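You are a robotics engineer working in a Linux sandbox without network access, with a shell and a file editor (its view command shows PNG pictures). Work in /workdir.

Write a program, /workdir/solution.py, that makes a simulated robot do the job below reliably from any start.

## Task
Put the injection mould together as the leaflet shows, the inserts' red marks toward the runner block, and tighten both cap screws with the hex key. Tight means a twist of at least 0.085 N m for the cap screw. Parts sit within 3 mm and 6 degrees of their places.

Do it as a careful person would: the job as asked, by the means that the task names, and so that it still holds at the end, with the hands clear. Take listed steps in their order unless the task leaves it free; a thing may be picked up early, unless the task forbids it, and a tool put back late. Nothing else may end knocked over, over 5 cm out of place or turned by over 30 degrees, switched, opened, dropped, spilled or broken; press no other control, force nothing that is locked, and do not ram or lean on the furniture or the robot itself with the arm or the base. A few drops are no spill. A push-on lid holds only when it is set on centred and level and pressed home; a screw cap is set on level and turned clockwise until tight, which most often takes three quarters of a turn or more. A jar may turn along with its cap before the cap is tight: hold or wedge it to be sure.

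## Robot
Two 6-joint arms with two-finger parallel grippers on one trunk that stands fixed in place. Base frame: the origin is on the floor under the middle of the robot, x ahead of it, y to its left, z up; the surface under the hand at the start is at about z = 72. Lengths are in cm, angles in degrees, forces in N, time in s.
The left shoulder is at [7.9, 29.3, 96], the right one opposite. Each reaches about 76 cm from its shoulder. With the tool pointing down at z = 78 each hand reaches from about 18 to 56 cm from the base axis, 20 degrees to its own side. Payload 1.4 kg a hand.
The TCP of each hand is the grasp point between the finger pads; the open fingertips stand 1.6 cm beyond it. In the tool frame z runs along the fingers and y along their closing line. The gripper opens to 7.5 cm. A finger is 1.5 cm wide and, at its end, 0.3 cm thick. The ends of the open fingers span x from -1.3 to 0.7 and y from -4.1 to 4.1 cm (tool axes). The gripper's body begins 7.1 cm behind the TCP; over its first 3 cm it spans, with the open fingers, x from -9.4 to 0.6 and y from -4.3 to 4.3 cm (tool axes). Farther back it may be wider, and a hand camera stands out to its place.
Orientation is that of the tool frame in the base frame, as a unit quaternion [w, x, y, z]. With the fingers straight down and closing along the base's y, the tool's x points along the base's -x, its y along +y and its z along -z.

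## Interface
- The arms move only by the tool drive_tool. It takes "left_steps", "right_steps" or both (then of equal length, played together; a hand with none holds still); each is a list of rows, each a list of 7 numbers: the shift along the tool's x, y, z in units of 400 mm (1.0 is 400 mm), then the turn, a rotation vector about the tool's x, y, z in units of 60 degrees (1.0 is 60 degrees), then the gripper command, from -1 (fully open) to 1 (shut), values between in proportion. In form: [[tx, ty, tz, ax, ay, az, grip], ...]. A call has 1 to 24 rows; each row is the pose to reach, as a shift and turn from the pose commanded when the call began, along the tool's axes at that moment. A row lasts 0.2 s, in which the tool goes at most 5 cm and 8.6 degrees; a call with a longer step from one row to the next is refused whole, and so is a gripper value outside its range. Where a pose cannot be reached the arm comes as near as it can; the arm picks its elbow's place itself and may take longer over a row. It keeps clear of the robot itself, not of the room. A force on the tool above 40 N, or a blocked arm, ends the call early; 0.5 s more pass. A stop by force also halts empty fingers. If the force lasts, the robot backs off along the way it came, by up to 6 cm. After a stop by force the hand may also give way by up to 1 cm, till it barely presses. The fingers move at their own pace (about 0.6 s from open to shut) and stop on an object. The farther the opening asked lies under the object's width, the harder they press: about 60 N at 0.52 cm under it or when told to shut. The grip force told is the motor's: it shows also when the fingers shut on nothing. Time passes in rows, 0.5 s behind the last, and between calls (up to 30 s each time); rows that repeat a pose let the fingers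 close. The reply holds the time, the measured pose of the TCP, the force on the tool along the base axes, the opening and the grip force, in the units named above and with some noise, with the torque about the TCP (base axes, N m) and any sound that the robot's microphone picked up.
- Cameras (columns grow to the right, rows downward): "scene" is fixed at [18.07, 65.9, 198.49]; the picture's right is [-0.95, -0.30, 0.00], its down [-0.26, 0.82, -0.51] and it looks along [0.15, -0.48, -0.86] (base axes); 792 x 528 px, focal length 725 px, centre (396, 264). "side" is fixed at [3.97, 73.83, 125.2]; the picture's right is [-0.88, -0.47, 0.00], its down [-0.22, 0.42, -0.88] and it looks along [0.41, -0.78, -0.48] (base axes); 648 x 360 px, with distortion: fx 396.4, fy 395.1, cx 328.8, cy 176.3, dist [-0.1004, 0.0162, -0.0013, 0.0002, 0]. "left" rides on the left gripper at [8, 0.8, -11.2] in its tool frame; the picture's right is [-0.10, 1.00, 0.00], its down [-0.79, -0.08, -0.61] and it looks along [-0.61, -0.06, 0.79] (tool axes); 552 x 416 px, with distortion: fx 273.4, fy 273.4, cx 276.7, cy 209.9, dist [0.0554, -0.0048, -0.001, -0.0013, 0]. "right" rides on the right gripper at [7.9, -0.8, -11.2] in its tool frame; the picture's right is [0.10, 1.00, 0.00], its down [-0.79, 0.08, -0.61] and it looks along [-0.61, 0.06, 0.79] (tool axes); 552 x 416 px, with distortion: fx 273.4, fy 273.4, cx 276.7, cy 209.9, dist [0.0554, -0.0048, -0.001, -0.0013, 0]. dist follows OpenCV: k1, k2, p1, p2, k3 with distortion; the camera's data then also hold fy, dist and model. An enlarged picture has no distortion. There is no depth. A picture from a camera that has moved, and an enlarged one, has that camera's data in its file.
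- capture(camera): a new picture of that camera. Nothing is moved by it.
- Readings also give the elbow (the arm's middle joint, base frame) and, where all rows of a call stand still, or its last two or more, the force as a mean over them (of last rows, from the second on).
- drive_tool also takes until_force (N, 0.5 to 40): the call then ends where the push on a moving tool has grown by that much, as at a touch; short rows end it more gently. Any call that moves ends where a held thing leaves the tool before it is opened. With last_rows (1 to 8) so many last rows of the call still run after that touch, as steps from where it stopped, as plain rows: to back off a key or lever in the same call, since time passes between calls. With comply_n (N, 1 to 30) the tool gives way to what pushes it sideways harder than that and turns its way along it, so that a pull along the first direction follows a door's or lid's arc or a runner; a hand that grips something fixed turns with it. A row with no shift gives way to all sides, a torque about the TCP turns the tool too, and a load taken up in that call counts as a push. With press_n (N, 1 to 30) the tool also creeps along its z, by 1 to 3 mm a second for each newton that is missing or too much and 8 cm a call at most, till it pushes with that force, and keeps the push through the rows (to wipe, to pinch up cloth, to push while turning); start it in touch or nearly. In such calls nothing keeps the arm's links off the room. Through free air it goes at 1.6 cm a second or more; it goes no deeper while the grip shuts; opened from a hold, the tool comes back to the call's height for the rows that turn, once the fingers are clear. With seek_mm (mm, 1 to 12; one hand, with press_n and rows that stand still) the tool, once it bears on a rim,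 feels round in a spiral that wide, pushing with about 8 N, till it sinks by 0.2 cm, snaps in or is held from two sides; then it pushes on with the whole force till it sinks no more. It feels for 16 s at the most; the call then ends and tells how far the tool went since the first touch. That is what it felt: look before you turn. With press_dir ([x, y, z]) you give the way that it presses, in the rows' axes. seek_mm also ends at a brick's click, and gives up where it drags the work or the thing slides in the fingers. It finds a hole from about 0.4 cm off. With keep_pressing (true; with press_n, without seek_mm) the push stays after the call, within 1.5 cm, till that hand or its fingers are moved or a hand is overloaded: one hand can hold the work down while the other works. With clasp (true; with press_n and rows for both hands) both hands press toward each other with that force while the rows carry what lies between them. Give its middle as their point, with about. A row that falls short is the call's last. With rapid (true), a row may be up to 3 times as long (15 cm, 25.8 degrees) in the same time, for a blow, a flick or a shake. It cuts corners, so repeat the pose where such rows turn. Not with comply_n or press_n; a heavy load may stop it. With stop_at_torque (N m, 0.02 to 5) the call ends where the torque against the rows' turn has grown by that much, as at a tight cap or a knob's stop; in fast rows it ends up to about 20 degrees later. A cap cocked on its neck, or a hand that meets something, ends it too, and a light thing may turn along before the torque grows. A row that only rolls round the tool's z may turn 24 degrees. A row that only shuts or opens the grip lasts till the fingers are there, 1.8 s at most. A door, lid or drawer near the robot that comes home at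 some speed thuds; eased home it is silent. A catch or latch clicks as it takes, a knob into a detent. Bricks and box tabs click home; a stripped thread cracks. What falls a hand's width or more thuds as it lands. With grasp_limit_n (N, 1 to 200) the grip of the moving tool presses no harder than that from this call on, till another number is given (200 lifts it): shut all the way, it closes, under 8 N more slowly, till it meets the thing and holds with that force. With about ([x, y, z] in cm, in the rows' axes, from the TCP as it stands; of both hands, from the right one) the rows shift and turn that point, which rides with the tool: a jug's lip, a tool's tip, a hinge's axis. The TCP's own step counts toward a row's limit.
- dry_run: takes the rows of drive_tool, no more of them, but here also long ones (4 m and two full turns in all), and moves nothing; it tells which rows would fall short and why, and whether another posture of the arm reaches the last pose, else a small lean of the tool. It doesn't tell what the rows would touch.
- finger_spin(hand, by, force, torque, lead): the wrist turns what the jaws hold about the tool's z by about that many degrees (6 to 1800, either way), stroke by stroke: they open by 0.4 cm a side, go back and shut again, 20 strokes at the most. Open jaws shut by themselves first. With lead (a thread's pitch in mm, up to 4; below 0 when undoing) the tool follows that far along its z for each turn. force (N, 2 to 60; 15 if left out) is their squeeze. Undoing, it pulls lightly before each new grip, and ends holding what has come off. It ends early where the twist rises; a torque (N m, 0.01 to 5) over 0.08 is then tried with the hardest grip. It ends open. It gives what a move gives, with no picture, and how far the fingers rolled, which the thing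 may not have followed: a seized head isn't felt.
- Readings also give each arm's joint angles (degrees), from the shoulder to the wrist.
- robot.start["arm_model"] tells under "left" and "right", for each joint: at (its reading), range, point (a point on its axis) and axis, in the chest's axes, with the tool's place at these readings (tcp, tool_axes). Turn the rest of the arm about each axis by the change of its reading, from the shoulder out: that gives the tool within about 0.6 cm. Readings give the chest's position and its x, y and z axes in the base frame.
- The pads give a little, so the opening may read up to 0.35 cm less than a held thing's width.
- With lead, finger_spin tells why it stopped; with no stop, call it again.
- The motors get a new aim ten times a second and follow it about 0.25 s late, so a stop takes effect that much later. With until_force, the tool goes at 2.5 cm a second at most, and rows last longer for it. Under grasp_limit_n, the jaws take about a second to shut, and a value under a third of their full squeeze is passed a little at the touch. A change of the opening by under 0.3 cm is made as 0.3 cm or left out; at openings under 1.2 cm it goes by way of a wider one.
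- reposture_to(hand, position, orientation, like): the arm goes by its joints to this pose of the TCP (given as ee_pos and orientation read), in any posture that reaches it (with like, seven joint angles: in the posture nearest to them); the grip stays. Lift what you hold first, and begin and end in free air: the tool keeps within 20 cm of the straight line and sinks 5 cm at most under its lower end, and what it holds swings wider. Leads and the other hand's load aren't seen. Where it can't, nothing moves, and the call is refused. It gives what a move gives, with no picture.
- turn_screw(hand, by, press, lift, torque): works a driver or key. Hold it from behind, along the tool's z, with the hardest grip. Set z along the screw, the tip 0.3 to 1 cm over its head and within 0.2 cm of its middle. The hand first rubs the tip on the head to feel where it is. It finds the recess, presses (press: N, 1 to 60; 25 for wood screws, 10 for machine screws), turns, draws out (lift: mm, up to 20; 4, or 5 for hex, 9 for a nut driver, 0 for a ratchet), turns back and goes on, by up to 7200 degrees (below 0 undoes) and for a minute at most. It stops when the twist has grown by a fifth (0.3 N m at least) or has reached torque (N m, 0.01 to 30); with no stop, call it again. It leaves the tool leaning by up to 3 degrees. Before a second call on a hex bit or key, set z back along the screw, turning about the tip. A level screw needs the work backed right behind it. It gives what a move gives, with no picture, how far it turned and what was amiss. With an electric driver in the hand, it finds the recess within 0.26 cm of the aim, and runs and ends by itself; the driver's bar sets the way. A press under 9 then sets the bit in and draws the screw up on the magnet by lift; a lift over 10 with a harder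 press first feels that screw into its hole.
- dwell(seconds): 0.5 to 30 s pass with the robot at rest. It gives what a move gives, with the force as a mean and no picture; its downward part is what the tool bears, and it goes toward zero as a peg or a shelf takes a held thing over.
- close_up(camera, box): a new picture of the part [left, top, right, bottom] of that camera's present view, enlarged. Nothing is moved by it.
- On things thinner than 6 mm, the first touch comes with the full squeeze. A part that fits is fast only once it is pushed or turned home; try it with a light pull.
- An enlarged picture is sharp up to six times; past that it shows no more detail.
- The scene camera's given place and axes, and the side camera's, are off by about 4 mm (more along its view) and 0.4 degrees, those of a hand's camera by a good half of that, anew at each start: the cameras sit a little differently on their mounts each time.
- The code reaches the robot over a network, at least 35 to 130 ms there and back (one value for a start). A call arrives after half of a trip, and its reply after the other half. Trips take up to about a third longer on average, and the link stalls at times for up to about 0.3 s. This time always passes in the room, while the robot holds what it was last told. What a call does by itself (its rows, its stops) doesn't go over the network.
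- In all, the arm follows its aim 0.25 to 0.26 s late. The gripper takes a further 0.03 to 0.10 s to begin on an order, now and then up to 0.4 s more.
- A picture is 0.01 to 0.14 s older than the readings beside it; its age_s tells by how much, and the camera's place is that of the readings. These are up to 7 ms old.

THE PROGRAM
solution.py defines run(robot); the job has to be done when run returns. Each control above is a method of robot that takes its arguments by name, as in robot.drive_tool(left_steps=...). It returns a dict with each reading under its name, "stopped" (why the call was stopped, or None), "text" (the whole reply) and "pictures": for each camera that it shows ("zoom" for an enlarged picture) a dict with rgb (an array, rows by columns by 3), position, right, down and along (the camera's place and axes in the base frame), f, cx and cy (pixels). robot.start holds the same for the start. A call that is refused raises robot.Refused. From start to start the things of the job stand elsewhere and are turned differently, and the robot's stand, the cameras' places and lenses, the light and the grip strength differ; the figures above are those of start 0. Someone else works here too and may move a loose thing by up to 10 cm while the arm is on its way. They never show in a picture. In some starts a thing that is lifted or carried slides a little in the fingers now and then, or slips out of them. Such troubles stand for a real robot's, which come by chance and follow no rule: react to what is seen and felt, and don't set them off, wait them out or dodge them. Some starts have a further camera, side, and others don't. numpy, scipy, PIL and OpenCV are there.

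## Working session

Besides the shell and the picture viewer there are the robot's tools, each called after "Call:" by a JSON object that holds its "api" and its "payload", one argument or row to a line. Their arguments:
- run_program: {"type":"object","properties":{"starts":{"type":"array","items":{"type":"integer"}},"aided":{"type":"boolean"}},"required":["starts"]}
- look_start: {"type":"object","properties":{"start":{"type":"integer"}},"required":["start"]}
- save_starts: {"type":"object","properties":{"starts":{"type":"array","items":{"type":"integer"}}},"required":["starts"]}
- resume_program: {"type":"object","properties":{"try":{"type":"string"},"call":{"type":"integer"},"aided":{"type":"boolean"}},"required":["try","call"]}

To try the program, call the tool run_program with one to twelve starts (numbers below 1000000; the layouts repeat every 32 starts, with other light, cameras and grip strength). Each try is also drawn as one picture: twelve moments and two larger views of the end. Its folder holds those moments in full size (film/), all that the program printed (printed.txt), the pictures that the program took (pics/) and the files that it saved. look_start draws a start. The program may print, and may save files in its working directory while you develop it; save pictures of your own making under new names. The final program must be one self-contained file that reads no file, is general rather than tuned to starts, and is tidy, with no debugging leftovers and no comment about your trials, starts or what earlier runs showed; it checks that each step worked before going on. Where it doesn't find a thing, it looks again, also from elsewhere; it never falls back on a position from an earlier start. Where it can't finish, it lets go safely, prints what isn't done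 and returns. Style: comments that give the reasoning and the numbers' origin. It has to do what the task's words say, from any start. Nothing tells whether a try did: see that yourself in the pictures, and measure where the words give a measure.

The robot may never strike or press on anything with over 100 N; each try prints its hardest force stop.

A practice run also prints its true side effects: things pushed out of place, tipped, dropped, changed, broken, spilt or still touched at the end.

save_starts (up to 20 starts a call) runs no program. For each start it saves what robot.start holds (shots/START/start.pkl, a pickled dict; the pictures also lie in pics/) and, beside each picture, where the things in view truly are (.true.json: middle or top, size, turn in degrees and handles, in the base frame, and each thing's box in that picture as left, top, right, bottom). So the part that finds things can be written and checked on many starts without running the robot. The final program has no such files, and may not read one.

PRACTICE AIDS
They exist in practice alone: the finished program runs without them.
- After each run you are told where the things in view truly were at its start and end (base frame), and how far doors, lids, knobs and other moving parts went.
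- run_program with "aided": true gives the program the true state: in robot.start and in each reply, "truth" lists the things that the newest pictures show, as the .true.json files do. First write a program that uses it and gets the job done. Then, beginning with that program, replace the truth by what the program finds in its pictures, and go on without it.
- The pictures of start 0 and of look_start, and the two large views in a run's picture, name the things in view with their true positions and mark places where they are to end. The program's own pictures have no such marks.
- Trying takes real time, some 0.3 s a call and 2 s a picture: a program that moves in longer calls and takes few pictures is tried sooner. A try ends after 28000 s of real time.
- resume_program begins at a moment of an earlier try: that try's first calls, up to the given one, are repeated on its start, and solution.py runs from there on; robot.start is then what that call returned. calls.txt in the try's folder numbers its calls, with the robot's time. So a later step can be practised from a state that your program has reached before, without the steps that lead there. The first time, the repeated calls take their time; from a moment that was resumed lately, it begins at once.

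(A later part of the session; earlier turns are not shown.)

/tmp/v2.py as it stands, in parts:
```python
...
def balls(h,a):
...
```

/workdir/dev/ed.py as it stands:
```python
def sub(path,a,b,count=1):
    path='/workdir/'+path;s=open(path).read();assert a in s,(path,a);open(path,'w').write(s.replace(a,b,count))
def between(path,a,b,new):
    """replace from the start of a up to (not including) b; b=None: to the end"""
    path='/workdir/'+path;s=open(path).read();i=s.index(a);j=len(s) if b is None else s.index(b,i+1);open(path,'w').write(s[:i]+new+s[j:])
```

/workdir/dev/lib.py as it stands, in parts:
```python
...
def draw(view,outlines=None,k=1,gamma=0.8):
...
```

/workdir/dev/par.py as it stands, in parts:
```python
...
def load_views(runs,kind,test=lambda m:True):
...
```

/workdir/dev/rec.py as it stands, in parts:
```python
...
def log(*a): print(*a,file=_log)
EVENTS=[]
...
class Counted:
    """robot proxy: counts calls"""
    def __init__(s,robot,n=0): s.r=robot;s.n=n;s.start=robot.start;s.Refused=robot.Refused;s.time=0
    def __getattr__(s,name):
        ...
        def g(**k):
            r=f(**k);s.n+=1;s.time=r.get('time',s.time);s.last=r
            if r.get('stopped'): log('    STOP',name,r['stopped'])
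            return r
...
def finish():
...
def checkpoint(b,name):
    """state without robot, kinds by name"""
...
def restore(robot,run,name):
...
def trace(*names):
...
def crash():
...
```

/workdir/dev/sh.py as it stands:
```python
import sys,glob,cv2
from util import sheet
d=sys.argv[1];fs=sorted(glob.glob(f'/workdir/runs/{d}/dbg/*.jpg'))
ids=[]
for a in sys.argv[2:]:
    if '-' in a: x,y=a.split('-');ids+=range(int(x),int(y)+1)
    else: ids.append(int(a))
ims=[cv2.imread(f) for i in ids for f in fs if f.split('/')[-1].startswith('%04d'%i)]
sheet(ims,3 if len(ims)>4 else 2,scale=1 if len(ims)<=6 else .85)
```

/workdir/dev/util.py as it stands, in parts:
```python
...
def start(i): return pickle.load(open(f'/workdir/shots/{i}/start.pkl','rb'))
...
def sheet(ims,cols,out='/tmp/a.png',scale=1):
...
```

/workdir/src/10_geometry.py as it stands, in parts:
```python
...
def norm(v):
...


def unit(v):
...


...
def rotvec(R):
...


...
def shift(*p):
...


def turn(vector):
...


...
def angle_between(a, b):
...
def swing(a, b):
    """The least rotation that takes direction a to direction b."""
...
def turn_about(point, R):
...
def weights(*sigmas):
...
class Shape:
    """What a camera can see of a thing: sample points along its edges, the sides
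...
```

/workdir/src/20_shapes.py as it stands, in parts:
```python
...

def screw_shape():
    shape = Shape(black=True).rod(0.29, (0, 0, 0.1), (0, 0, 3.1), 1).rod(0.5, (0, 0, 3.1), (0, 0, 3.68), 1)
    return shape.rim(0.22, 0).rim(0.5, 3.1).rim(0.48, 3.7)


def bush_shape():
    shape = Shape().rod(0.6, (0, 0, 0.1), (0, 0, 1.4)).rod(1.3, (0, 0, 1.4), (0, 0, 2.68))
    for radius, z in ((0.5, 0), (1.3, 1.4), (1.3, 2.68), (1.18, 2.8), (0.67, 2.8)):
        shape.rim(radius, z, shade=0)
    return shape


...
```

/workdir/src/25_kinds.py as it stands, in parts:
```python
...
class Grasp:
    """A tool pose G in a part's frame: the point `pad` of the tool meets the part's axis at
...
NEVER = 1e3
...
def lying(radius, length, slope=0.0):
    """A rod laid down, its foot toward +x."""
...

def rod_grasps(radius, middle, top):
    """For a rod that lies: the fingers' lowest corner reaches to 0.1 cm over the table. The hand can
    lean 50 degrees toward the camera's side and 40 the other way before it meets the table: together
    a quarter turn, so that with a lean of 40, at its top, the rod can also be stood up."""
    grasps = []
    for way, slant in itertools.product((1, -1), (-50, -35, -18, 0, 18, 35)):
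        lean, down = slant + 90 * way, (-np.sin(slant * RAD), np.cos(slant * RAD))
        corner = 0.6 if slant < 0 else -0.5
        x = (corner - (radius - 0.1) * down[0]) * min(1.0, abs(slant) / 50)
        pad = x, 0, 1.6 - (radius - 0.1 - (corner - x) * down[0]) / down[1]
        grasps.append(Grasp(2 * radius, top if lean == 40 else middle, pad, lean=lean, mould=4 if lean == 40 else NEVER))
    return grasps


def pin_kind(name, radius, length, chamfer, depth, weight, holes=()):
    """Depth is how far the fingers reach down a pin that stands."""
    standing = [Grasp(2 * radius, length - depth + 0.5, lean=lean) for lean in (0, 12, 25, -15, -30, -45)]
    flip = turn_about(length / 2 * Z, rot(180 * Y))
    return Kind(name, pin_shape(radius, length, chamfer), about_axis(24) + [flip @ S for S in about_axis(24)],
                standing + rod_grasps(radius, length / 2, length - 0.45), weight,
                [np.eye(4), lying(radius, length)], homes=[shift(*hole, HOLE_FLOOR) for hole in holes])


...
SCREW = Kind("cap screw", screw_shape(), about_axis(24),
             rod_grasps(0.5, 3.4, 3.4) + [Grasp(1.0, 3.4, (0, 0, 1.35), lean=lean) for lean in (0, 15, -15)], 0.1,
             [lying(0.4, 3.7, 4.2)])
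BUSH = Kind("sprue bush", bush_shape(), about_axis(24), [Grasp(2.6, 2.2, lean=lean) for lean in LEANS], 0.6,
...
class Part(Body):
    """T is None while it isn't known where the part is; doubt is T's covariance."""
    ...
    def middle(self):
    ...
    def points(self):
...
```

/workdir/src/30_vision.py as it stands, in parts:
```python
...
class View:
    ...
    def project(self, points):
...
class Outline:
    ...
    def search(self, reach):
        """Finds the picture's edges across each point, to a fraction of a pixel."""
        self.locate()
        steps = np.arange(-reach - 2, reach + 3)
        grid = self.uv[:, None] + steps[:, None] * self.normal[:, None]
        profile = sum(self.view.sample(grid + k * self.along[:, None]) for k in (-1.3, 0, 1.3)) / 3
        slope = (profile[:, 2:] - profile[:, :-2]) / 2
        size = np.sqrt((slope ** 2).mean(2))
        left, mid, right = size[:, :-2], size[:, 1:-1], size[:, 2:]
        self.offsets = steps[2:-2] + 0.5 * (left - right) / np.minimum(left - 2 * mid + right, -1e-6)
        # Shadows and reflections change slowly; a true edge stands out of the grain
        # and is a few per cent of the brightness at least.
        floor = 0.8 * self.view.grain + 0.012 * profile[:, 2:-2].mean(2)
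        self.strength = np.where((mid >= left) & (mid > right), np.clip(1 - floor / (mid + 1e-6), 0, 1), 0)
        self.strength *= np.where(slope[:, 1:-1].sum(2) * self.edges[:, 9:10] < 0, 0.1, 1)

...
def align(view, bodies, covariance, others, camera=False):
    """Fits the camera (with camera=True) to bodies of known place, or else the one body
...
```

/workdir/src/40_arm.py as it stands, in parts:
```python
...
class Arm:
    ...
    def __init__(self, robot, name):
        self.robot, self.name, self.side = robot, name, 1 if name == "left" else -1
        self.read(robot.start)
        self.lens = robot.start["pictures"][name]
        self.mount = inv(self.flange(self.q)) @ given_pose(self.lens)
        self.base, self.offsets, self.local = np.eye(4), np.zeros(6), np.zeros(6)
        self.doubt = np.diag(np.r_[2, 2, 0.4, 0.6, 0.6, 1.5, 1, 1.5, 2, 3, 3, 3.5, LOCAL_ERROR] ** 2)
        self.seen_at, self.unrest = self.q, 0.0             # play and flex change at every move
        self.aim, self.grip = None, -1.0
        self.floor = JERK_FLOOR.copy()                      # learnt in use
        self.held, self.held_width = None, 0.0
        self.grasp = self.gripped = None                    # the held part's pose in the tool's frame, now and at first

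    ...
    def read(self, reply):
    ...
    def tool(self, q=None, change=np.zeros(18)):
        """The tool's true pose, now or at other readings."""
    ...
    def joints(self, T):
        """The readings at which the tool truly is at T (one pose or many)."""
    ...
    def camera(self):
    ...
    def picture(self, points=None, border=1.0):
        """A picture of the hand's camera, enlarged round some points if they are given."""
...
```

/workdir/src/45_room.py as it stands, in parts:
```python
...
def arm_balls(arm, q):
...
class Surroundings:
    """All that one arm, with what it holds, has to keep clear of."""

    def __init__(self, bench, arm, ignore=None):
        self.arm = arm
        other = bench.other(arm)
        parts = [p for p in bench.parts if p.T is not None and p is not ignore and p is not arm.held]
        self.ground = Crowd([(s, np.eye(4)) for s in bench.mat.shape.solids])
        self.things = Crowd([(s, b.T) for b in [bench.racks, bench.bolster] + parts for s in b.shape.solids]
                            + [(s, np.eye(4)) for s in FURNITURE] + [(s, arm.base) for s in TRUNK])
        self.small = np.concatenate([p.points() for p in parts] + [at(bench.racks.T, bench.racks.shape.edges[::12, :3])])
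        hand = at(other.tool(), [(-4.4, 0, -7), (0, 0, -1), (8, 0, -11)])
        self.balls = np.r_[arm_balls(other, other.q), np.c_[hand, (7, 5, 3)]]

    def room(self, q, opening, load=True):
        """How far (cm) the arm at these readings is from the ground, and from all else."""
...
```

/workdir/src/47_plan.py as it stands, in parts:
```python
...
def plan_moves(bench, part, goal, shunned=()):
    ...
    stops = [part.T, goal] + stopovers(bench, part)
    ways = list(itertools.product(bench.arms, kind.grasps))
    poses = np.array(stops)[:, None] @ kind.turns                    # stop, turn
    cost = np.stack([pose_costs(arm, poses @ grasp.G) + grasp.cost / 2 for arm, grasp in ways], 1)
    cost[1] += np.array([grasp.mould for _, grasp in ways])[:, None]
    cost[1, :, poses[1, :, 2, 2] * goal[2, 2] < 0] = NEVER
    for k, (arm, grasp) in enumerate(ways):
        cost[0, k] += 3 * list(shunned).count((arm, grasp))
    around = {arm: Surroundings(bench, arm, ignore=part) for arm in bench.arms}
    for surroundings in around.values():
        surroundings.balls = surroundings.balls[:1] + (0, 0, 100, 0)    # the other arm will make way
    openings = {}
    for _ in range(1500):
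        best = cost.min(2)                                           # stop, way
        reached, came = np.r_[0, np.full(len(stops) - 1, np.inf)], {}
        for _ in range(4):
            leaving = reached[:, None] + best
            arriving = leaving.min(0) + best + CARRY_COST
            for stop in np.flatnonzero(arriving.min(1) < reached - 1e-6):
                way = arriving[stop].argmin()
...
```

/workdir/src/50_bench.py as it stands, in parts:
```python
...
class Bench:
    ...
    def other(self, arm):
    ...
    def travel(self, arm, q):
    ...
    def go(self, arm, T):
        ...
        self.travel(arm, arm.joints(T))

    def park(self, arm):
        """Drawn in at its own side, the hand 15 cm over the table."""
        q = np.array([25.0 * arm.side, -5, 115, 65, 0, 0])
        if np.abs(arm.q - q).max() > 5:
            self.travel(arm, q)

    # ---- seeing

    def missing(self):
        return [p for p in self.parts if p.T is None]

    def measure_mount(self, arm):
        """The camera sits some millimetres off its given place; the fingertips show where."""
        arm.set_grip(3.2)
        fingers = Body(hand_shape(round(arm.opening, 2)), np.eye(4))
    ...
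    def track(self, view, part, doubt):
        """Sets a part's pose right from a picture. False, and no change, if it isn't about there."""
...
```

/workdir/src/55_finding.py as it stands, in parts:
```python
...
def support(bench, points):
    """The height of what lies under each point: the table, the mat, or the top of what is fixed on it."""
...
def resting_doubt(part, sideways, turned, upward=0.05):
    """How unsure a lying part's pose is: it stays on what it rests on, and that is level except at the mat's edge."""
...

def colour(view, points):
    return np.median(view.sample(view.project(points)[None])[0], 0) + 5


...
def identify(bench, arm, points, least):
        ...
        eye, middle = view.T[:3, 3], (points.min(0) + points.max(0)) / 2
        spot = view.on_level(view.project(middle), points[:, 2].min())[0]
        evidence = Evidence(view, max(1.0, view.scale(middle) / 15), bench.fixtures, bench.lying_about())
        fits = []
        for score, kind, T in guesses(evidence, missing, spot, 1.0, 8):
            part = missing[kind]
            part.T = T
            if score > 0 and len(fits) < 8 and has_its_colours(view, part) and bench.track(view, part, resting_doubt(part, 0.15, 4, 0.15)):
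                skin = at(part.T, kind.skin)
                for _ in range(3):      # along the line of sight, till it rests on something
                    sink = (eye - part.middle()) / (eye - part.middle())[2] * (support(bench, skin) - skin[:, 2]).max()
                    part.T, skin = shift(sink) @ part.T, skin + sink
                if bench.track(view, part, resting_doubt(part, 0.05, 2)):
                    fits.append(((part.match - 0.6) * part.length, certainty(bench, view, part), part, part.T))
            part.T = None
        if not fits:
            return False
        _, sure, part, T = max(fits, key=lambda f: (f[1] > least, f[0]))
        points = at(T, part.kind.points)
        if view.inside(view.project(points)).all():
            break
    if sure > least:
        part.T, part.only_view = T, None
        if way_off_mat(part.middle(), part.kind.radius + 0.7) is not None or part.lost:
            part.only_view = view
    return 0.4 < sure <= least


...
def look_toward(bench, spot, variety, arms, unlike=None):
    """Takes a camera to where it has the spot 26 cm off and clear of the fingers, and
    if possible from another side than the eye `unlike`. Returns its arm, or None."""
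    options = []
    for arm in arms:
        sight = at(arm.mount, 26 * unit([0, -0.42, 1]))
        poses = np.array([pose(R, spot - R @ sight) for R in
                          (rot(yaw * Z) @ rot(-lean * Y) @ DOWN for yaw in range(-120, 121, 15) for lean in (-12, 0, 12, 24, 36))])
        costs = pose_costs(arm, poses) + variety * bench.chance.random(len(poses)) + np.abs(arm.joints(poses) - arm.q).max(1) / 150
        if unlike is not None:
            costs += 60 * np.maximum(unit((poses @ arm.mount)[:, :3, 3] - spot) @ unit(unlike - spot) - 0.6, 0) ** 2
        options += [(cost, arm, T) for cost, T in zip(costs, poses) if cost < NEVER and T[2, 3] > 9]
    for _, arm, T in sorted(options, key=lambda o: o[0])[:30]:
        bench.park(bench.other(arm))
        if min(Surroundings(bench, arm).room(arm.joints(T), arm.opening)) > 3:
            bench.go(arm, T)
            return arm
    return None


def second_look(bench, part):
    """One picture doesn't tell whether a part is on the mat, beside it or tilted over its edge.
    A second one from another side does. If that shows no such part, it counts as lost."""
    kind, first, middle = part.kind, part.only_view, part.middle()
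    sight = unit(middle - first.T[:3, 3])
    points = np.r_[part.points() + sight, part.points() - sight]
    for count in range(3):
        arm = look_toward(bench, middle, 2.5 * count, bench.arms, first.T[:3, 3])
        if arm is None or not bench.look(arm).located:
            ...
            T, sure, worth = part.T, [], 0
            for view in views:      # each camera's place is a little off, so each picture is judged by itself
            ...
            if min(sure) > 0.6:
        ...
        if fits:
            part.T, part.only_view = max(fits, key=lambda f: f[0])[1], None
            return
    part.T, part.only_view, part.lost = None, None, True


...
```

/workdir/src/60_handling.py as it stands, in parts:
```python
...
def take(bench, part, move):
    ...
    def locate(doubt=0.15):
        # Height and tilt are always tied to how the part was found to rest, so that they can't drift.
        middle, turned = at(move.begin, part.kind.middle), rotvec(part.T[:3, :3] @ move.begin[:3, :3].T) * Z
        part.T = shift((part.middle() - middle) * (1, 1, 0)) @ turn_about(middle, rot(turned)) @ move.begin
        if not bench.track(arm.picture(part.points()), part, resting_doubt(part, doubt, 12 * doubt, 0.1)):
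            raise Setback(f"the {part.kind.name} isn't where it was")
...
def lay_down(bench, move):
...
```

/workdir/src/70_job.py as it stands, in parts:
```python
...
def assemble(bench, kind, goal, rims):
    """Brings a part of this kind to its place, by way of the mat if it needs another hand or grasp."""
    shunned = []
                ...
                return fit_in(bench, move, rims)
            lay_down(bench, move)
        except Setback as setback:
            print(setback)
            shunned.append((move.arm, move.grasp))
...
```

```bash
cd /workdir && ./p - <<'E'
from ed import *
between('src/20_shapes.py','def screw_shape','def bush_shape','''def screw_shape():
    shape = Shape(black=True).rod(0.293, (0, 0, 0.1), (0, 0, 3.1), 1).rod(0.486, (0, 0, 3.1), (0, 0, 3.69), 1)
    return shape.rim(0.22, 0.02).rim(0.29, 0.11).rim(0.486, 3.1).rim(0.48, 3.7)


''')
sub('src/25_kinds.py','[lying(0.4, 3.7, 4.2)]','[lying(0.39, 3.7, 4.8)]')
between('src/25_kinds.py','def rod_grasps','def pin_kind','''def rod_grasps(radius, middle, top):
    """For a rod that lies: the fingers' lowest corner reaches to 0.1 cm over the table. The hand can lean
    50 degrees toward the camera's side before it meets the table. Taken so at its top, the rod can be
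    stood up by leaning the hand the other way for the rest of the quarter turn."""
    grasps = []
    for way, slant in itertools.product((1, -1), (-50, -42, -35, -18, 0, 18, 35)):
        lean, down = slant + 90 * way, (-np.sin(slant * RAD), np.cos(slant * RAD))
        corner = 0.6 if slant < 0 else -0.5
        x = (corner - (radius - 0.1) * down[0]) * min(1.0, abs(slant) / 50)
        pad = x, 0, 1.6 - (radius - 0.1 - (corner - x) * down[0]) / down[1]
        stands = 0 < lean < 60
        grasps.append(Grasp(2 * radius, top if stands else middle, pad, lean=lean, mould=4 + abs(lean - 48) / 8 if stands else NEVER))
    return grasps


''')
between('src/55_finding.py','    for _, arm, T in sorted(options','def second_look','''    for _, arm, T in sorted(options, key=lambda o: o[0]):
        if bench.park(bench.other(arm)) or arm not in around:
            around[arm] = Surroundings(bench, arm)
        if min(around[arm].room(arm.joints(T), arm.opening)) > 3:
            bench.go(arm, T)
            return arm
    return None


''')
sub('src/55_finding.py','''    options = []
    for arm in arms:
        sight''','''    options, around = [], {}
    for arm in arms:
        sight''')
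sub('src/55_finding.py','''        if bench.park(bench.other(arm)) or arm not in around:
            around[arm] = Surroundings(bench, arm)
''','''        if arm not in around:
            around[arm] = Surroundings(bench, arm, alone=True)
''')
sub('src/45_room.py','''    """All that one arm, with what it holds, has to keep clear of."""

    def __init__(self, bench, arm, ignore=None):''','''    """All that one arm, with what it holds, has to keep clear of. Alone, it counts on the other arm's making way."""

    def __init__(self, bench, arm, ignore=None, alone=False):''')
sub('src/45_room.py','''        hand = at(other.tool(), [(-4.4, 0, -7), (0, 0, -1), (8, 0, -11)])
        self.balls = np.r_[arm_balls(other, other.q), np.c_[hand, (7, 5, 3)]]''','''        q = other.parked if alone else other.q
        hand = at(other.tool(q), [(-4.4, 0, -7), (0, 0, -1), (8, 0, -11)])
        self.balls = np.r_[arm_balls(other, q), np.c_[hand, (7, 5, 3)]]''')
sub('src/47_plan.py','''    around = {arm: Surroundings(bench, arm, ignore=part) for arm in bench.arms}
    for surroundings in around.values():
        surroundings.balls = surroundings.balls[:1] + (0, 0, 100, 0)    # the other arm will make way
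''','''    around = {arm: Surroundings(bench, arm, ignore=part, alone=True) for arm in bench.arms}
''')
between('src/50_bench.py','    def park','    # ---- seeing','''    def park(self, arm):
        if np.abs(arm.q - arm.parked).max() > 5:
            self.travel(arm, arm.parked)

''')
sub('src/40_arm.py','''        self.read(robot.start)
''','''        self.parked = np.array([25.0 * self.side, -5, 115, 65, 0, 0])     # drawn in at its own side, 15 cm over the table
        self.read(robot.start)
''')
sub('src/70_job.py','''            lay_down(bench, move)
''','''            lay_down(bench, move)
            shunned = []
''')
E
cat > /tmp/t.py <<'E'
from par import *
import rec
class R: start=start(0);Refused=Exception
b=rec.restore(R(),'022_start0','found')
vs=load_views(['022_start0'],'cap screw',lambda m:not m['ok'] and m['n'] in(59,) or m['n'] in (249,252,259,261))
vs+=[v for v in load_views(['022_start0'],'cap screw',lambda m:not m['ok'] and 140<m['n']<240) if np.abs(v.project(at(v.meta['P'],[0,0,2]))[0]-(276,208)).max()<60 and v.f[0]>800][-4:]
for v in vs:
    p=Part(SCREW,v.meta['P']);good,share,_=align(v,[p],resting_doubt(p,.3,3.6,.1),b.fixtures);print(v.meta['n'],good,round(share,2),p.middle()-at(v.meta['P'],SCREW.middle),angle_between(Z,p.T[:3,2]))
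sheet([draw(v) for v in vs],3)
E
./p /tmp/t.py
```

```text
59 89.0 0.75 [-0.08  0.11 -0.07] 69.78196824237736
249 151.0 0.94 [ 0.14 -0.1  -0.16] 85.13557445402438
252 136.0 0.86 [ 0.05 -0.04 -0.07] 85.35192134288596
259 154.0 0.91 [ 0.04  0.02 -0.06] 84.56118385623664
261 148.0 0.91 [ 0.03  0.02 -0.1 ] 84.58865895828642
213 28.0 0.22 [ 0.17 -0.34 -0.01] 85.89409060425552
219 76.0 0.5 [ 0.03 -0.11  0.04] 85.3967444873464
226 60.0 0.39 [0.17 0.24 0.12] 85.72400665545017
239 38.0 0.32 [-0.05  0.06 -0.01] 85.80398729573388
```

View /tmp/a.png

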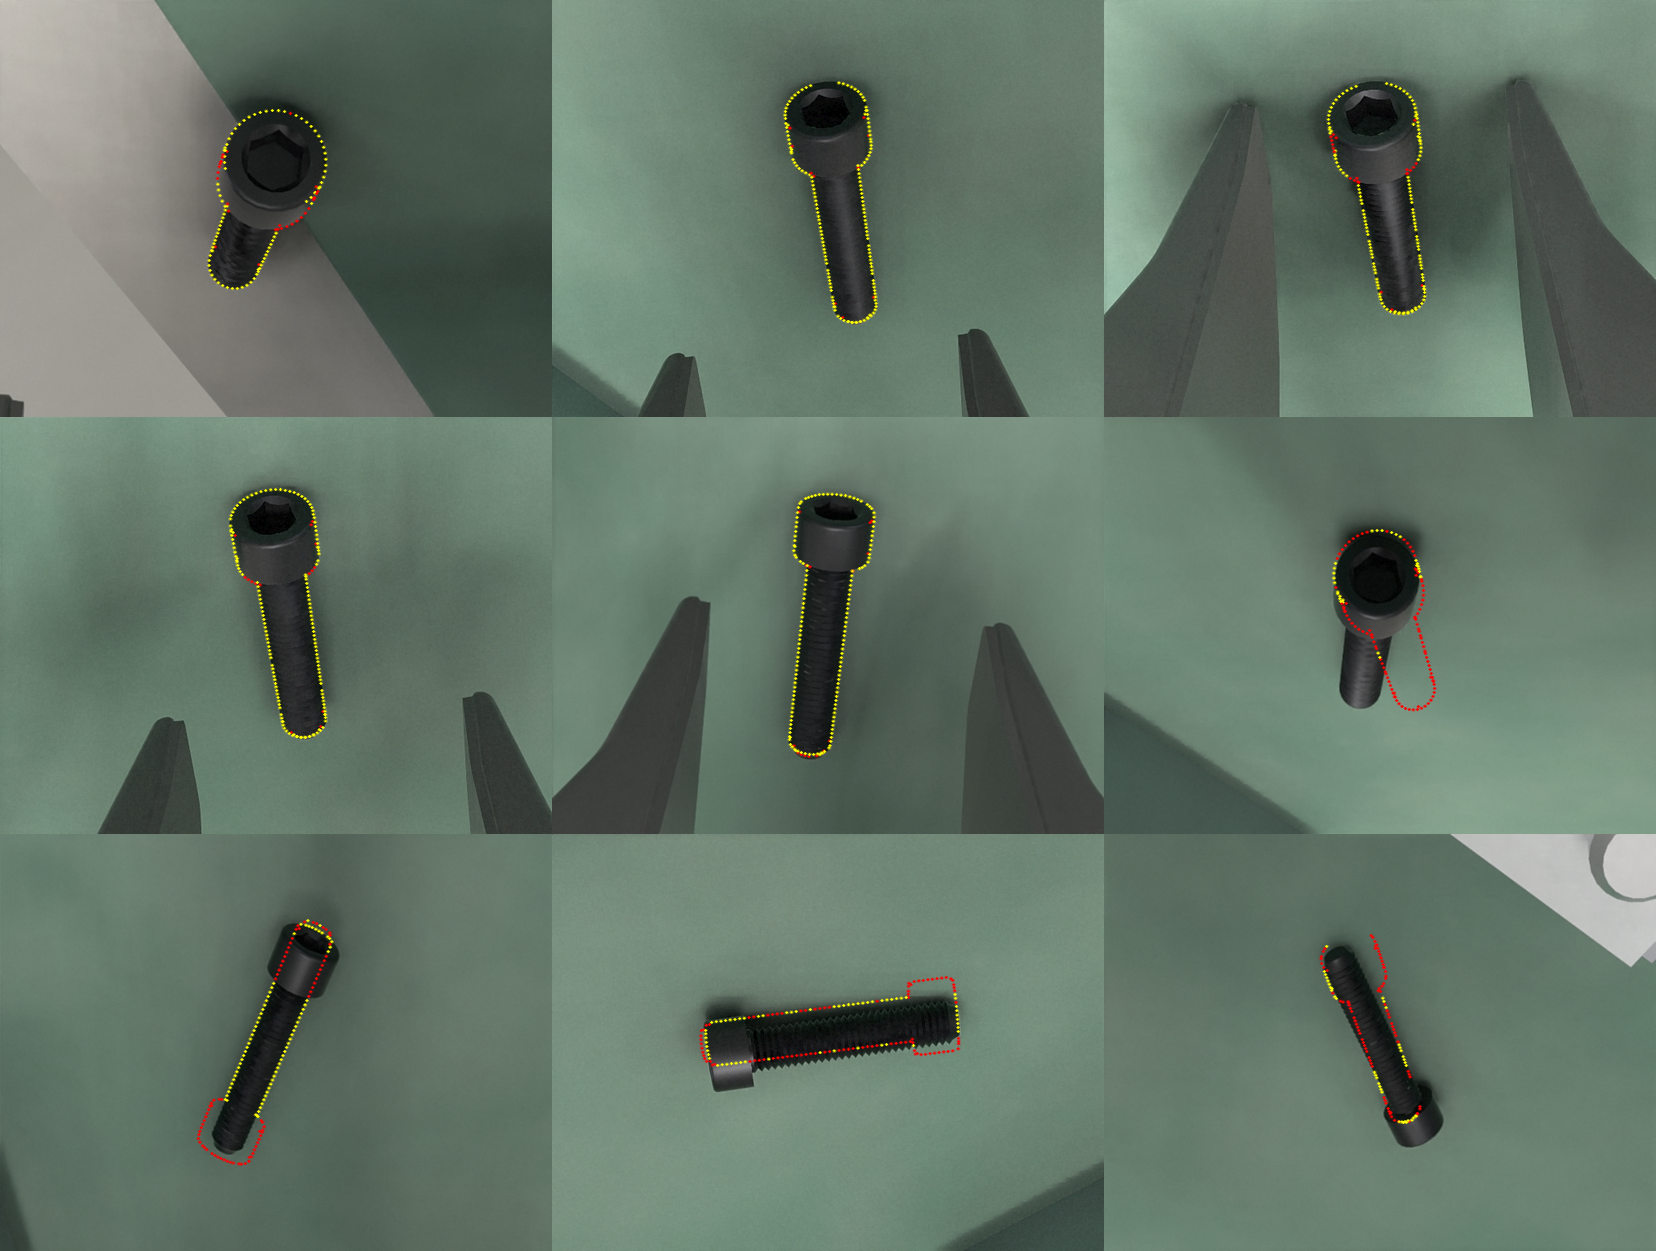

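```bash
cd /workdir && cat > solution.py <<'E'
import sys; sys.path.insert(0,'/workdir/dev')
import rec;from rec import *
rec.trace('take','fit_in','lay_down','line_up','try_rim','back_off','press_down','let_go','recover','search','watch','second_look');from rec import *
def run(robot):
    b=restore(robot,'022_start0','found');out=''
    for a in b.arms: a.parked=np.array([25.0 * a.side, -5, 115, 65, 0, 0])
    rec.limit(b,150)
    try:
        for k,step in list(enumerate(STEPS))[13:15]:
            t=b.robot.time;log('STEP',k,step[0].name);assemble(b,*step);out+=f' {step[0].name[:4]} {b.robot.time-t:.0f}';checkpoint(b,str(k))
    except Setback as e: out+=f' SETBACK {e}'
    except Exception: out+=crash()
    finally: finish();print(out,EVENTS)
E
./p - <<'E'
from ed import *
sub('dev/rec.py',"r=f(**k);s.n+=1;","""assert s.n<s.most,'call limit'
            r=f(**k);s.n+=1;""")
sub('dev/rec.py',"s.time=0","s.time=0;s.most=1e9")
open('/workdir/dev/rec.py','a').write("def limit(b,n): b.robot.most=b.robot.n+n\n")
E
```

```text
(no output)
```

Call:
{"api": "resume_program", "payload": {
  "try": "022_start0",
  "call": 970,
  "aided": true
}}

```text
start 0: the program ran to its end; ended at 1310 s after 67 calls; force stops 0; side effects: none; picture: runs/023_start0/film.png
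truly, at the start (base frame, cm): guide pillar middle [49.0, 24.5, 76.0], turned -90.0 degrees; guide pillar middle [49.0, 20.0, 76.0], turned -90.0 degrees; guide pillar middle [49.0, 15.5, 76.0], turned -90.0 degrees; guide pillar middle [49.0, 11.0, 76.0], turned -90.0 degrees; brass sprue pin middle [41.5, 10.6, 74.9], turned -90.0 degrees; runner block middle [53.2, 7.0, 74.0], turned -175.0 degrees; cavity insert middle [34.0, 34.3, 73.2], turned -102.0 degrees; cavity insert middle [54.4, 21.2, 74.0], turned -73.0 degrees; core pin middle [30.2, 8.7, 74.1], turned 115.0 degrees; core pin middle [54.7, 30.9, 73.3], turned -41.0 degrees; core pin middle [31.3, 25.0, 74.1], turned -170.0 degrees; core pin middle [22.0, 5.7, 73.3], turned 125.0 degrees; mould plate middle [52.6, -28.0, 73.5], turned 85.0 degrees; sprue bush middle [32.0, -45.0, 75.4], turned -90.0 degrees; locating ring middle [28.1, -63.5, 72.5], turned 159.0 degrees; cap screw middle [54.1, -47.0, 73.2], turned 37.0 degrees
truly, at the end (base frame, cm): guide pillar middle [37.8, -5.5, 76.2], turned 149.0 degrees; guide pillar middle [37.8, -23.5, 76.2], turned -86.0 degrees; guide pillar middle [41.0, -5.5, 76.2], turned -31.0 degrees; guide pillar middle [41.0, -23.5, 76.2], turned -121.0 degrees; mould plate middle [39.4, -14.6, 77.5], turned 90.0 degrees; sprue bush middle [32.0, -45.0, 75.4], turned -90.0 degrees; locating ring middle [28.1, -63.5, 72.5], turned 159.0 degrees; cap screw middle [54.1, -47.0, 73.2], turned 37.0 degrees; hex key middle [40.3, -43.5, 74.4], turned -90.0 degrees; mould bolster middle [39.4, -14.5, 74.2], turned -90.0 degrees; mould board middle [40.0, -14.5, 73.7], turned -90.0 degrees; leaflet middle [71.0, -11.2, 85.3], turned -92.0 degrees
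 cap  1283 SETBACK the cap screw is out of reach ["the cap screw isn't where it was"]
```

```bash
cd /workdir && cut -c1-160 runs/023_start0/log.txt | grep -v "certainty\|False"; ./p dev/sh.py 023_start0 2 6 7 10 12 14
```

```text
STEP 13 cap screw
> take cap screw
    follow 20 [   9.88   20.6     3.17   -1.43  -21.14 -122.95] err [-0.28 -0.2   0.82 -0.97 -0.37  0.44] tip [-0.23 -0.14 -0.17]
  look #1 right t=1234.8 ok=True 273/277 [ 0.31  0.04 -0.12 -0.63  0.66  0.12]
  track #2 cap screw True 0.74/120 [-0.11 -0.11  0.02  0.04  0.06 -0.02]
    follow 4 [ 0.11  5.08 -0.05 -3.91  0.   -0.45] err [-0.1   0.09  0.14 -0.98  0.    0.35] tip [ 0.22 -0.07 -0.17]
  track #3 cap screw True 0.70/104 [-0.05 -0.02 -0.01 -0.01 -0.12  0.  ]
    jerk [ 0.6  0.  -0. ] -> [-0.11  0.   -0.03  0.27 -0.01  0.09]
  track #4 cap screw True 0.77/103 [-0.02  0.03 -0.03 -0.06 -0.09 -0.01]
    follow 3 [ 0.29  2.98  0.1  -2.4  -0.07 -0.62] err [-0.16 -0.67 -0.07  0.21  0.    0.52] tip [ 0.16 -0.07  0.24]
  track #5 cap screw True 0.72/95 [-0.06  0.02  0.01  0.04 -0.28  0.02]
    follow 1 [ 0.42  1.01  0.25 -0.59 -0.07 -0.75] err [-0.22 -1.   -0.16  0.58 -0.13  0.24] tip [ 0.22 -0.15  0.39]
  track #6 cap screw True 0.65/96 [-0.05  0.   -0.01 -0.15 -0.17 -0.02]
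    follow 2 [ 0.29  1.22  0.4  -0.98  0.26 -0.38] err [-0.39 -1.14 -0.4   0.89 -0.26  0.48] tip [ 0.29 -0.25  0.5 ]
  track #7 cap screw True 0.66/96 [-0.05  0.02 -0.02 -0.09 -0.17 -0.01]
    jerk [0.29 0.34 0.  ] -> [-0.09 -0.18  0.02  0.1   0.01  0.  ]
  track #8 cap screw True 0.68/96 [ 0.01  0.02 -0.04 -0.1  -0.13 -0.01]
    jerk [0.31 0.28 0.  ] -> [ 0.11 -0.01 -0.03  0.08  0.01 -0.  ]
  track #9 cap screw True 0.67/96 [-0.02 -0.01 -0.01  0.03 -0.2   0.02]
    jerk [ 0.35  0.2  -0.  ] -> [-0.02 -0.01  0.    0.01 -0.02 -0.  ]
  track #10 cap screw True 0.68/96 [-0.01  0.01 -0.02 -0.04 -0.21  0.  ]
    jerk [0.34 0.19 0.  ] -> [ 0.   -0.01  0.    0.01 -0.    0.  ]
  track #11 cap screw True 0.63/95 [-0.01  0.01 -0.01 -0.03 -0.22  0.  ]
    jerk [0.34 0.18 0.  ] -> [ 0.06  0.01  0.01  0.2   0.17 -0.  ]
  track #12 cap screw True 0.71/95 [-0.04 -0.02 -0.   -0.03 -0.19  0.  ]
    follow 5 [-0.04 -7.38 -1.32  8.69 -0.01  0.03] err [-0.07  0.39 -0.3  -0.31  0.01 -0.04] tip [ 0.22 -0.07 -0.11]
  track #13 cap screw True 0.88/33 [ 0.03 -0.02 -0.01 -0.14 -0.13  0.02]
> fit_in
    follow 40 [ 55.31   3.68  -7.25 -22.49 -17.77 208.25] err [ 0.   -0.32  0.78 -0.67 -0.24 -0.85] tip [-0.19 -0.23 -0.02]
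  look #14 right t=1264.6 ok=True 430/473 [-0.3  -0.25  0.06  0.14 -0.54 -0.22]
> watch
  look  right t=1264.6 ok=True 436/447 [ 0.03  0.03  0.01 -0.04  0.02 -0.08]
  track #15 cap screw True 0.86/29 [ 0.01 -0.   -0.01  0.16  0.17  0.08]
< watch [-0.12 -6.96  7.16] [ 0.22 -0.24] 134.7 [-1.2, 1.0, -1.1] t 1264.6
> line_up
    follow 3 [-0.19  2.85 -0.18 -2.77  0.02  0.66] err [-0.02 -0.01  0.07 -0.25 -0.1  -0.05] tip [ 0.04 -0.01  0.02]
> watch
  look  right t=1266.5 ok=True 370/389 [-0.04 -0.06 -0.06 -0.03  0.06 -0.2 ]
  track #16 cap screw True 0.71/28 [ 0.02 -0.01 -0.01  0.1   0.04  0.06]
< watch [ 0.22 -6.73  5.89] [ 0.06 -0.12] 135.1 [-0.3, 0.8, -0.6] t 1266.5
    jerk [ 0.05 -0.18 -0.  ] -> [ 0.09 -0.01 -0.01  0.2  -0.11  0.  ]
> watch
  look  right t=1267.6 ok=True 385/388 [ 0.03  0.01  0.03 -0.07  0.03  0.08]
  track #17 cap screw True 0.68/28 [ 0.01 -0.01 -0.01 -0.    0.17  0.05]
< watch [ 0.21 -6.78  5.92] [-0.18 -0.25] 135.0 [1.3, 0.7, -0.6] t 1267.6
< line_up [ 0.21 -6.78  5.92] [-0.18 -0.25] 135.0 [1.3, 0.7, -0.6] t 1267.6
> try_rim
< try_rim [-0.31 -7.19  4.25] [-0.88  0.96] 134.9 [-0.2, 1.5, 2.8] t 1274.8
> watch
  look  right t=1274.8 ok=True 324/361 [ 0.12 -0.12 -0.02 -0.16 -0.68 -0.46]
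  track #18 cap screw True 0.95/22 [ 0.01 -0.01 -0.01 -0.    0.25  0.05]
< watch [-0.2  -7.15  4.35] [-0.75  1.67] 135.2 [-0.2, 1.5, 2.8] t 1274.8
> press_down
< press_down [ 0.23 -7.08  2.89] [-1.22 -1.52] 135.8 [0.3, 1.8, 6.3] t 1279.1
> watch
  look  right t=1279.1 ok=True 286/354 [-0.1   0.16 -0.22  0.76  1.02  1.39]
  track #19 cap screw True 1.00/23 [ 0.01 -0.01 -0.01 -0.    0.41  0.05]
< watch [ 0.05 -7.02  2.99] [-0.99 -3.39] 135.1 [0.3, 1.8, 6.3] t 1279.1
> let_go
    follow 5 [-0.07 -7.06 -0.72  7.72  0.    0.1 ] err [-0.    0.25 -0.24 -0.1  -0.04 -0.01] tip [ 0.09  0.08 -0.04]
  look #20 right t=1283.3 ok=True 425/464 [-0.12  0.01  0.21 -0.24 -0.43 -0.82]
  look  right t=1283.3 ok=True 75/81 [-0.02  0.05 -0.06  0.06  0.02  0.03]
  track #21 cap screw True 0.93/75 [ 0.05  0.02 -0.2   0.02  1.08  0.  ]
CHECKPOINT 13 call 1017
STEP 14 cap screw
> take cap screw
    follow 26 [ -57.9    12.56  -17.49  -32.12   27.46 -110.1 ] err [ 0.07 -0.39  0.46 -0.26 -0.26  0.2 ] tip [-0.11 -0.    0.14]
  look #22 right t=1293.4 ok=True 152/153 [0.39 0.02 0.26 0.07 0.41 0.2 ]
  track #23 cap screw True 0.74/123 [ 0.06  0.01 -0.2   0.45 -1.68  0.05]
    follow 4 [-0.04  3.4   1.36 -6.75  0.01  0.88] err [ 0.04 -0.06  0.52 -0.36 -0.11  0.22] tip [-0.22  0.04 -0.13]
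  track #24 cap screw True 0.56/96 [-0.13  0.06  0.04  1.44  1.13  0.13]
    jerk [-0.53  0.    0.61] -> [ 0.03  0.01 -0.   -0.5   0.01  0.7 ]
PRINT the cap screw isn't where it was
> recover cap screw
    follow 5 [-0.02 -5.81 -0.58  6.39  0.01  0.01] err [-0.05  0.3   0.16 -0.69 -0.   -0.02] tip [ 0.03 -0.05 -0.17]
  look #26 right t=1299.4 ok=True 142/142 [-0.01  0.01  0.03 -0.15 -0.1  -0.06]
  track #27 cap screw True 0.50/40 [-0.07  0.11  0.09  1.42 -0.84  0.27]
  track #34 cap screw True 0.53/49 [-0.04 -0.   -0.02 -0.33 -0.04 -0.04]
  track #37 cap screw True 0.68/68 [ 0.12 -0.03  0.11 -0.66 -0.37 -0.32]
  track #41 cap screw True 0.85/26 [-0.21  0.51  0.15  4.71  1.41 -0.29]
  track #43 cap screw True 0.64/28 [ 0.09  0.2   0.07 -0.19  2.11  0.23]
  track #45 cap screw True 0.76/34 [-0.2  -0.01 -0.04  0.26  4.75 -0.1 ]
  track #47 cap screw True 0.58/31 [ 0.1   0.11 -0.02  1.42 -0.43  0.62]
  track #49 cap screw True 0.70/27 [-0.2  -0.74  0.19 -7.99  0.47  0.71]
> search
    follow 14 [ -4.18  12.22 -52.68  71.93  16.27  18.82] err [-0.11 -0.61  0.78 -0.33 -0.06  0.18] tip [-0.16 -0.08  0.13]
  look #51 right t=1304.3 ok=True 133/133 [ 0.03 -0.03  0.01  0.03  0.18  0.07]
  track #52 cap screw True 0.89/157 [-0.09 -0.05 -0.06 -0.62  0.02 -0.05]
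  track #53 cap screw True 0.83/160 [-0.03  0.01 -0.01  0.13  0.5   0.01]
  track #56 cap screw True 0.66/95 [-0.    0.03 -0.03 -0.3  -0.07 -0.16]
  track #57 cap screw True 0.54/135 [ 0.03 -0.02 -0.03  0.46  0.21  0.2 ]
  track #60 cap screw True 0.64/138 [-0.12  0.29  0.09  8.59  1.73 -0.88]
  track #61 cap screw True 0.63/154 [-0.    0.   -0.01  0.05 -0.01 -0.  ]
> second_look cap screw
    follow 15 [ 15.33   3.63  -0.64   6.5  -36.59 -89.39] err [-0.07 -0.62 -0.15 -0.79  0.17  0.79] tip [ 0.44 -0.04  0.56]
  look #63 right t=1309.5 ok=True 151/163 [-0.06 -0.28  0.15  0.24 -0.37 -0.07]
  track #64 cap screw True 0.89/149 [ 0.   -0.   -0.   -0.06 -0.06 -0.  ]
  track #65 cap screw True 0.82/161 [ 0.11 -0.22  0.11 -0.58 -0.72  0.  ]
  track #75 cap screw True 0.61/152 [ 0.05  0.16 -0.11 -1.07 -0.69 -0.  ]
```

View /tmp/a.png

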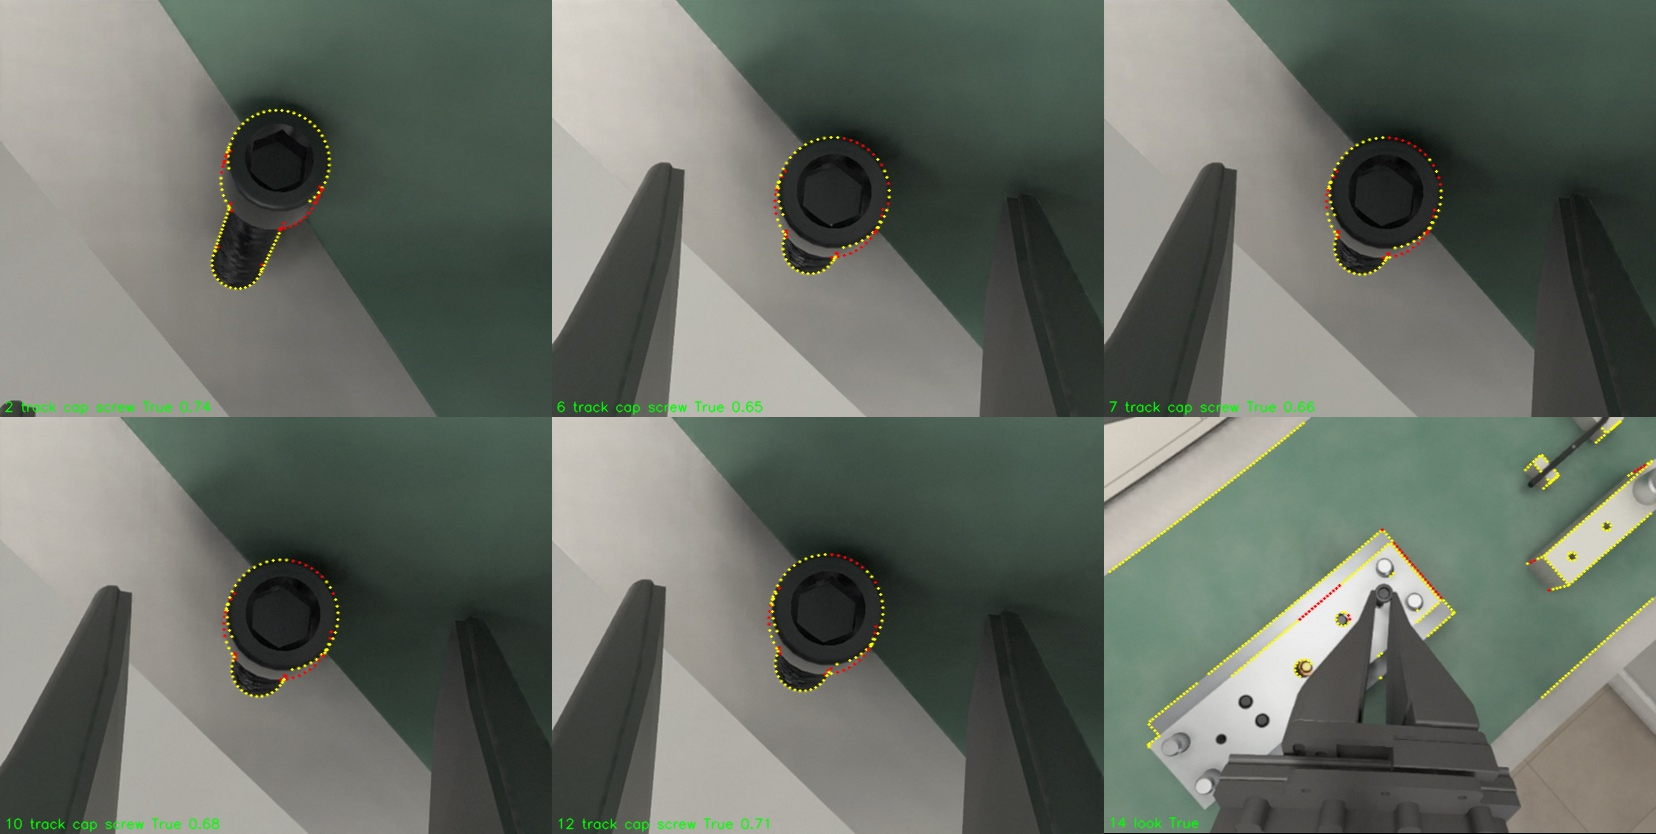

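```bash
cd /workdir && ./p dev/sh.py 023_start0 17 19 21 23 24 25; grep "certainty" runs/023_start0/log.txt | tail -8
```

```text
    certainty cap screw 0.81 match 0.83 [ 14.56 -32.54   0.39]
    certainty cap screw 0.52 match 0.54 [ 13.8  -32.21   1.2 ]
    certainty cap screw 0.40 match 0.63 [ 14.23 -32.37   0.66]
    certainty cap screw 0.83 match 0.89 [ 14.7  -32.56   0.1 ]
    certainty cap screw 0.69 match 0.82 [ 14.49 -32.66   0.2 ]
    certainty cap screw 0.47 match 0.61 [ 14.66 -32.46   0.46]
```

View /tmp/a.png

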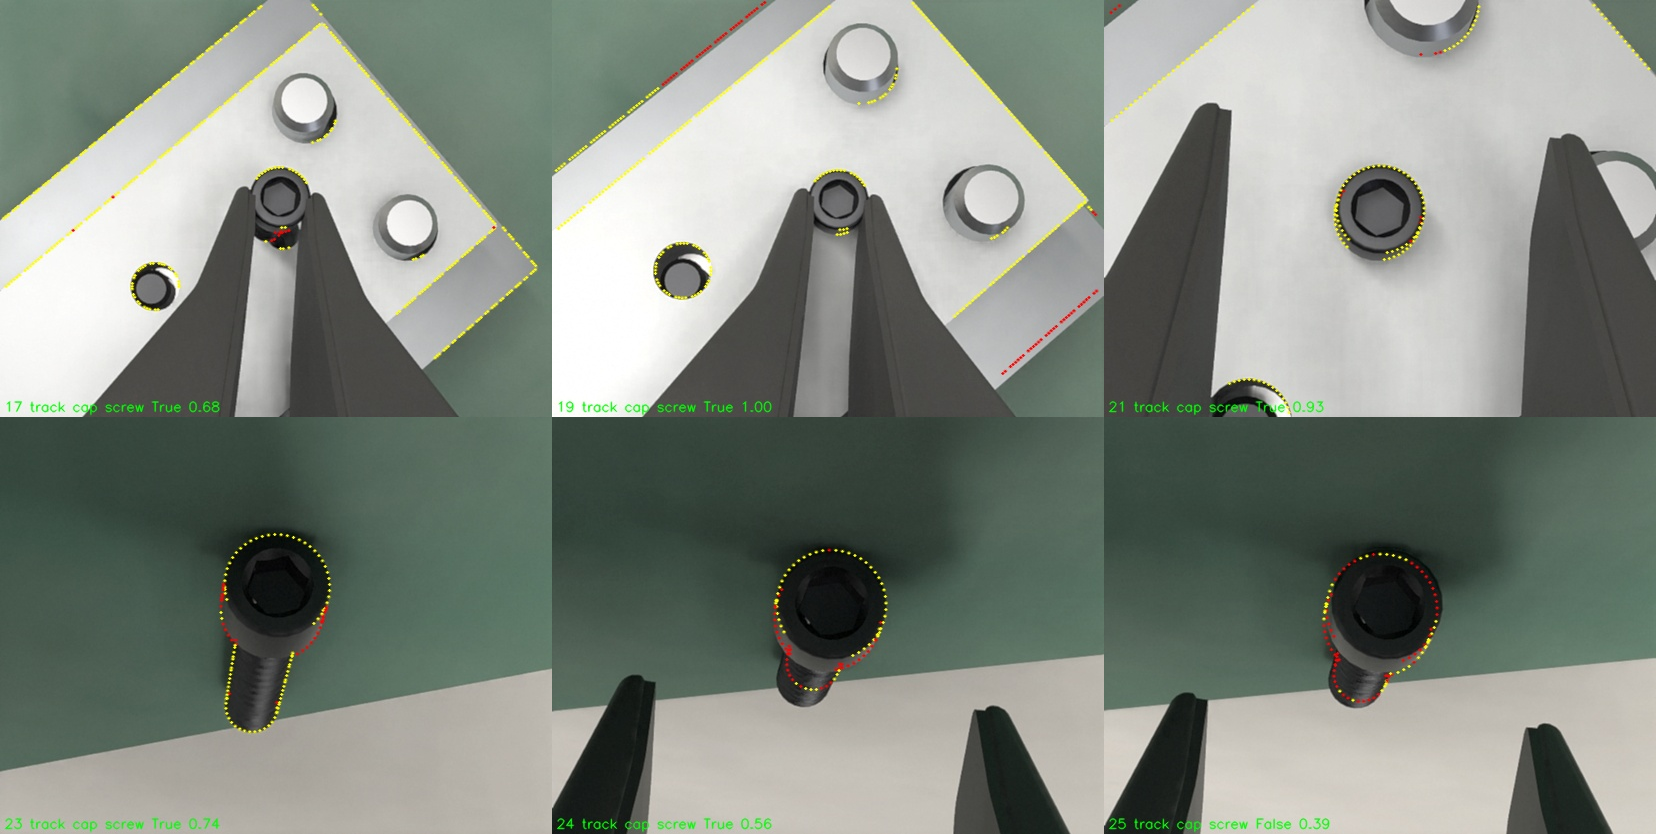

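```bash
cd /workdir && ./p - <<'E'
from ed import *
sub('src/30_vision.py',"self.strength *= np.where(slope[:, 1:-1].sum(2) * self.edges[:, 9:10] < 0, 0.1, 1)",
"self.strength *= np.where(slope[:, 1:-1, 1] * self.edges[:, 9:10] < -0.6 * mid, 0.1, 1)")
sub('src/55_finding.py','''def colour(view''','''def settle(bench, part, way):
    """Moves a part that was seen along a line till it rests on something. Where all
    under it is level, it can only lie in one of its kind's ways, and is set so."""
    kind = part.kind
    for _ in range(3):
        skin = at(part.T, kind.skin)
        level = support(bench, skin)
        part.T = shift(way / way[2] * (level - skin[:, 2]).max()) @ part.T
        ups = np.concatenate([(rest @ kind.turns)[:, 2, :3] for rest in (*kind.rests, *kind.falls)])
        up = ups[(ups @ part.T[2, :3]).argmax()]
        if kind.round:      # it may have rolled by any angle
            up = np.r_[unit(part.T[2, :2]) * norm(up[:2]), up[2]]
        if np.ptp(level) < 0.1 and angle_between(up, part.T[2, :3]) < 9:
            part.T = part.T @ turn_about(kind.middle, swing(up, part.T[2, :3]))


def colour(view''')
between('src/55_finding.py','''                skin = at(part.T, kind.skin)
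                for _ in range(3):      # along''','''                if bench.track(view, part, resting_doubt(part, 0.05, 2))''','''                settle(bench, part, eye - middle)
''')
sub('src/55_finding.py','''        part.T, part.only_view = T, None
        if way''','''        part.T, part.only_view = T, None
        settle(bench, part, eye - middle)
        if way''')
sub('src/55_finding.py','''            part.T, part.only_view = max(fits, key=lambda f: f[0])[1], None
            return''','''            part.T, part.only_view = max(fits, key=lambda f: f[0])[1], None
            return settle(bench, part, Z)''')
between('src/60_handling.py','''        # Height and tilt are always''','''        if not bench.track(arm.picture(part.points()), part, resting_doubt(part, doubt''','''        # A picture tells little of distance and tilt. So that these can't drift, each fit begins with the tilt
        # that the part was found with, and where its line of sight passes closest by the place that it was found at.
        middle, turned = at(move.begin, part.kind.middle), rotvec(part.T[:3, :3] @ move.begin[:3, :3].T) * Z
        off, sight, tie = part.middle() - middle, part.middle() - arm.camera()[:3, 3], weights(0.3, 0.3, 0.1)
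        part.T = shift(off - sight * (sight @ tie @ off) / (sight @ tie @ sight)) @ turn_about(middle, rot(turned)) @ move.begin
''')
E
cat > solution.py <<'E'
import sys; sys.path.insert(0,'/workdir/dev')
import rec;from rec import *
rec.trace('take','fit_in','lay_down','line_up','try_rim','back_off','press_down','let_go','recover','search','watch','second_look');from rec import *
def run(robot):
    b=restore(robot,'023_start0','13');out=''
    rec.limit(b,250)
    for p in b.parts:
        if p.kind in (SCREW,RING) and not p.fitted: settle(b,p,Z);log(p.middle(),angle_between(Z,p.T[:3,2]))
    try:
        for k,step in list(enumerate(STEPS))[14:]:
            t=b.robot.time;log('STEP',k,step[0].name);assemble(b,*step);out+=f' {step[0].name[:4]} {b.robot.time-t:.0f}';checkpoint(b,str(k))
    except Setback as e: out+=f' SETBACK {e}'
    except Exception: out+=crash()
    finally: finish();print(out,EVENTS)
E
```

```text
(no output)
```

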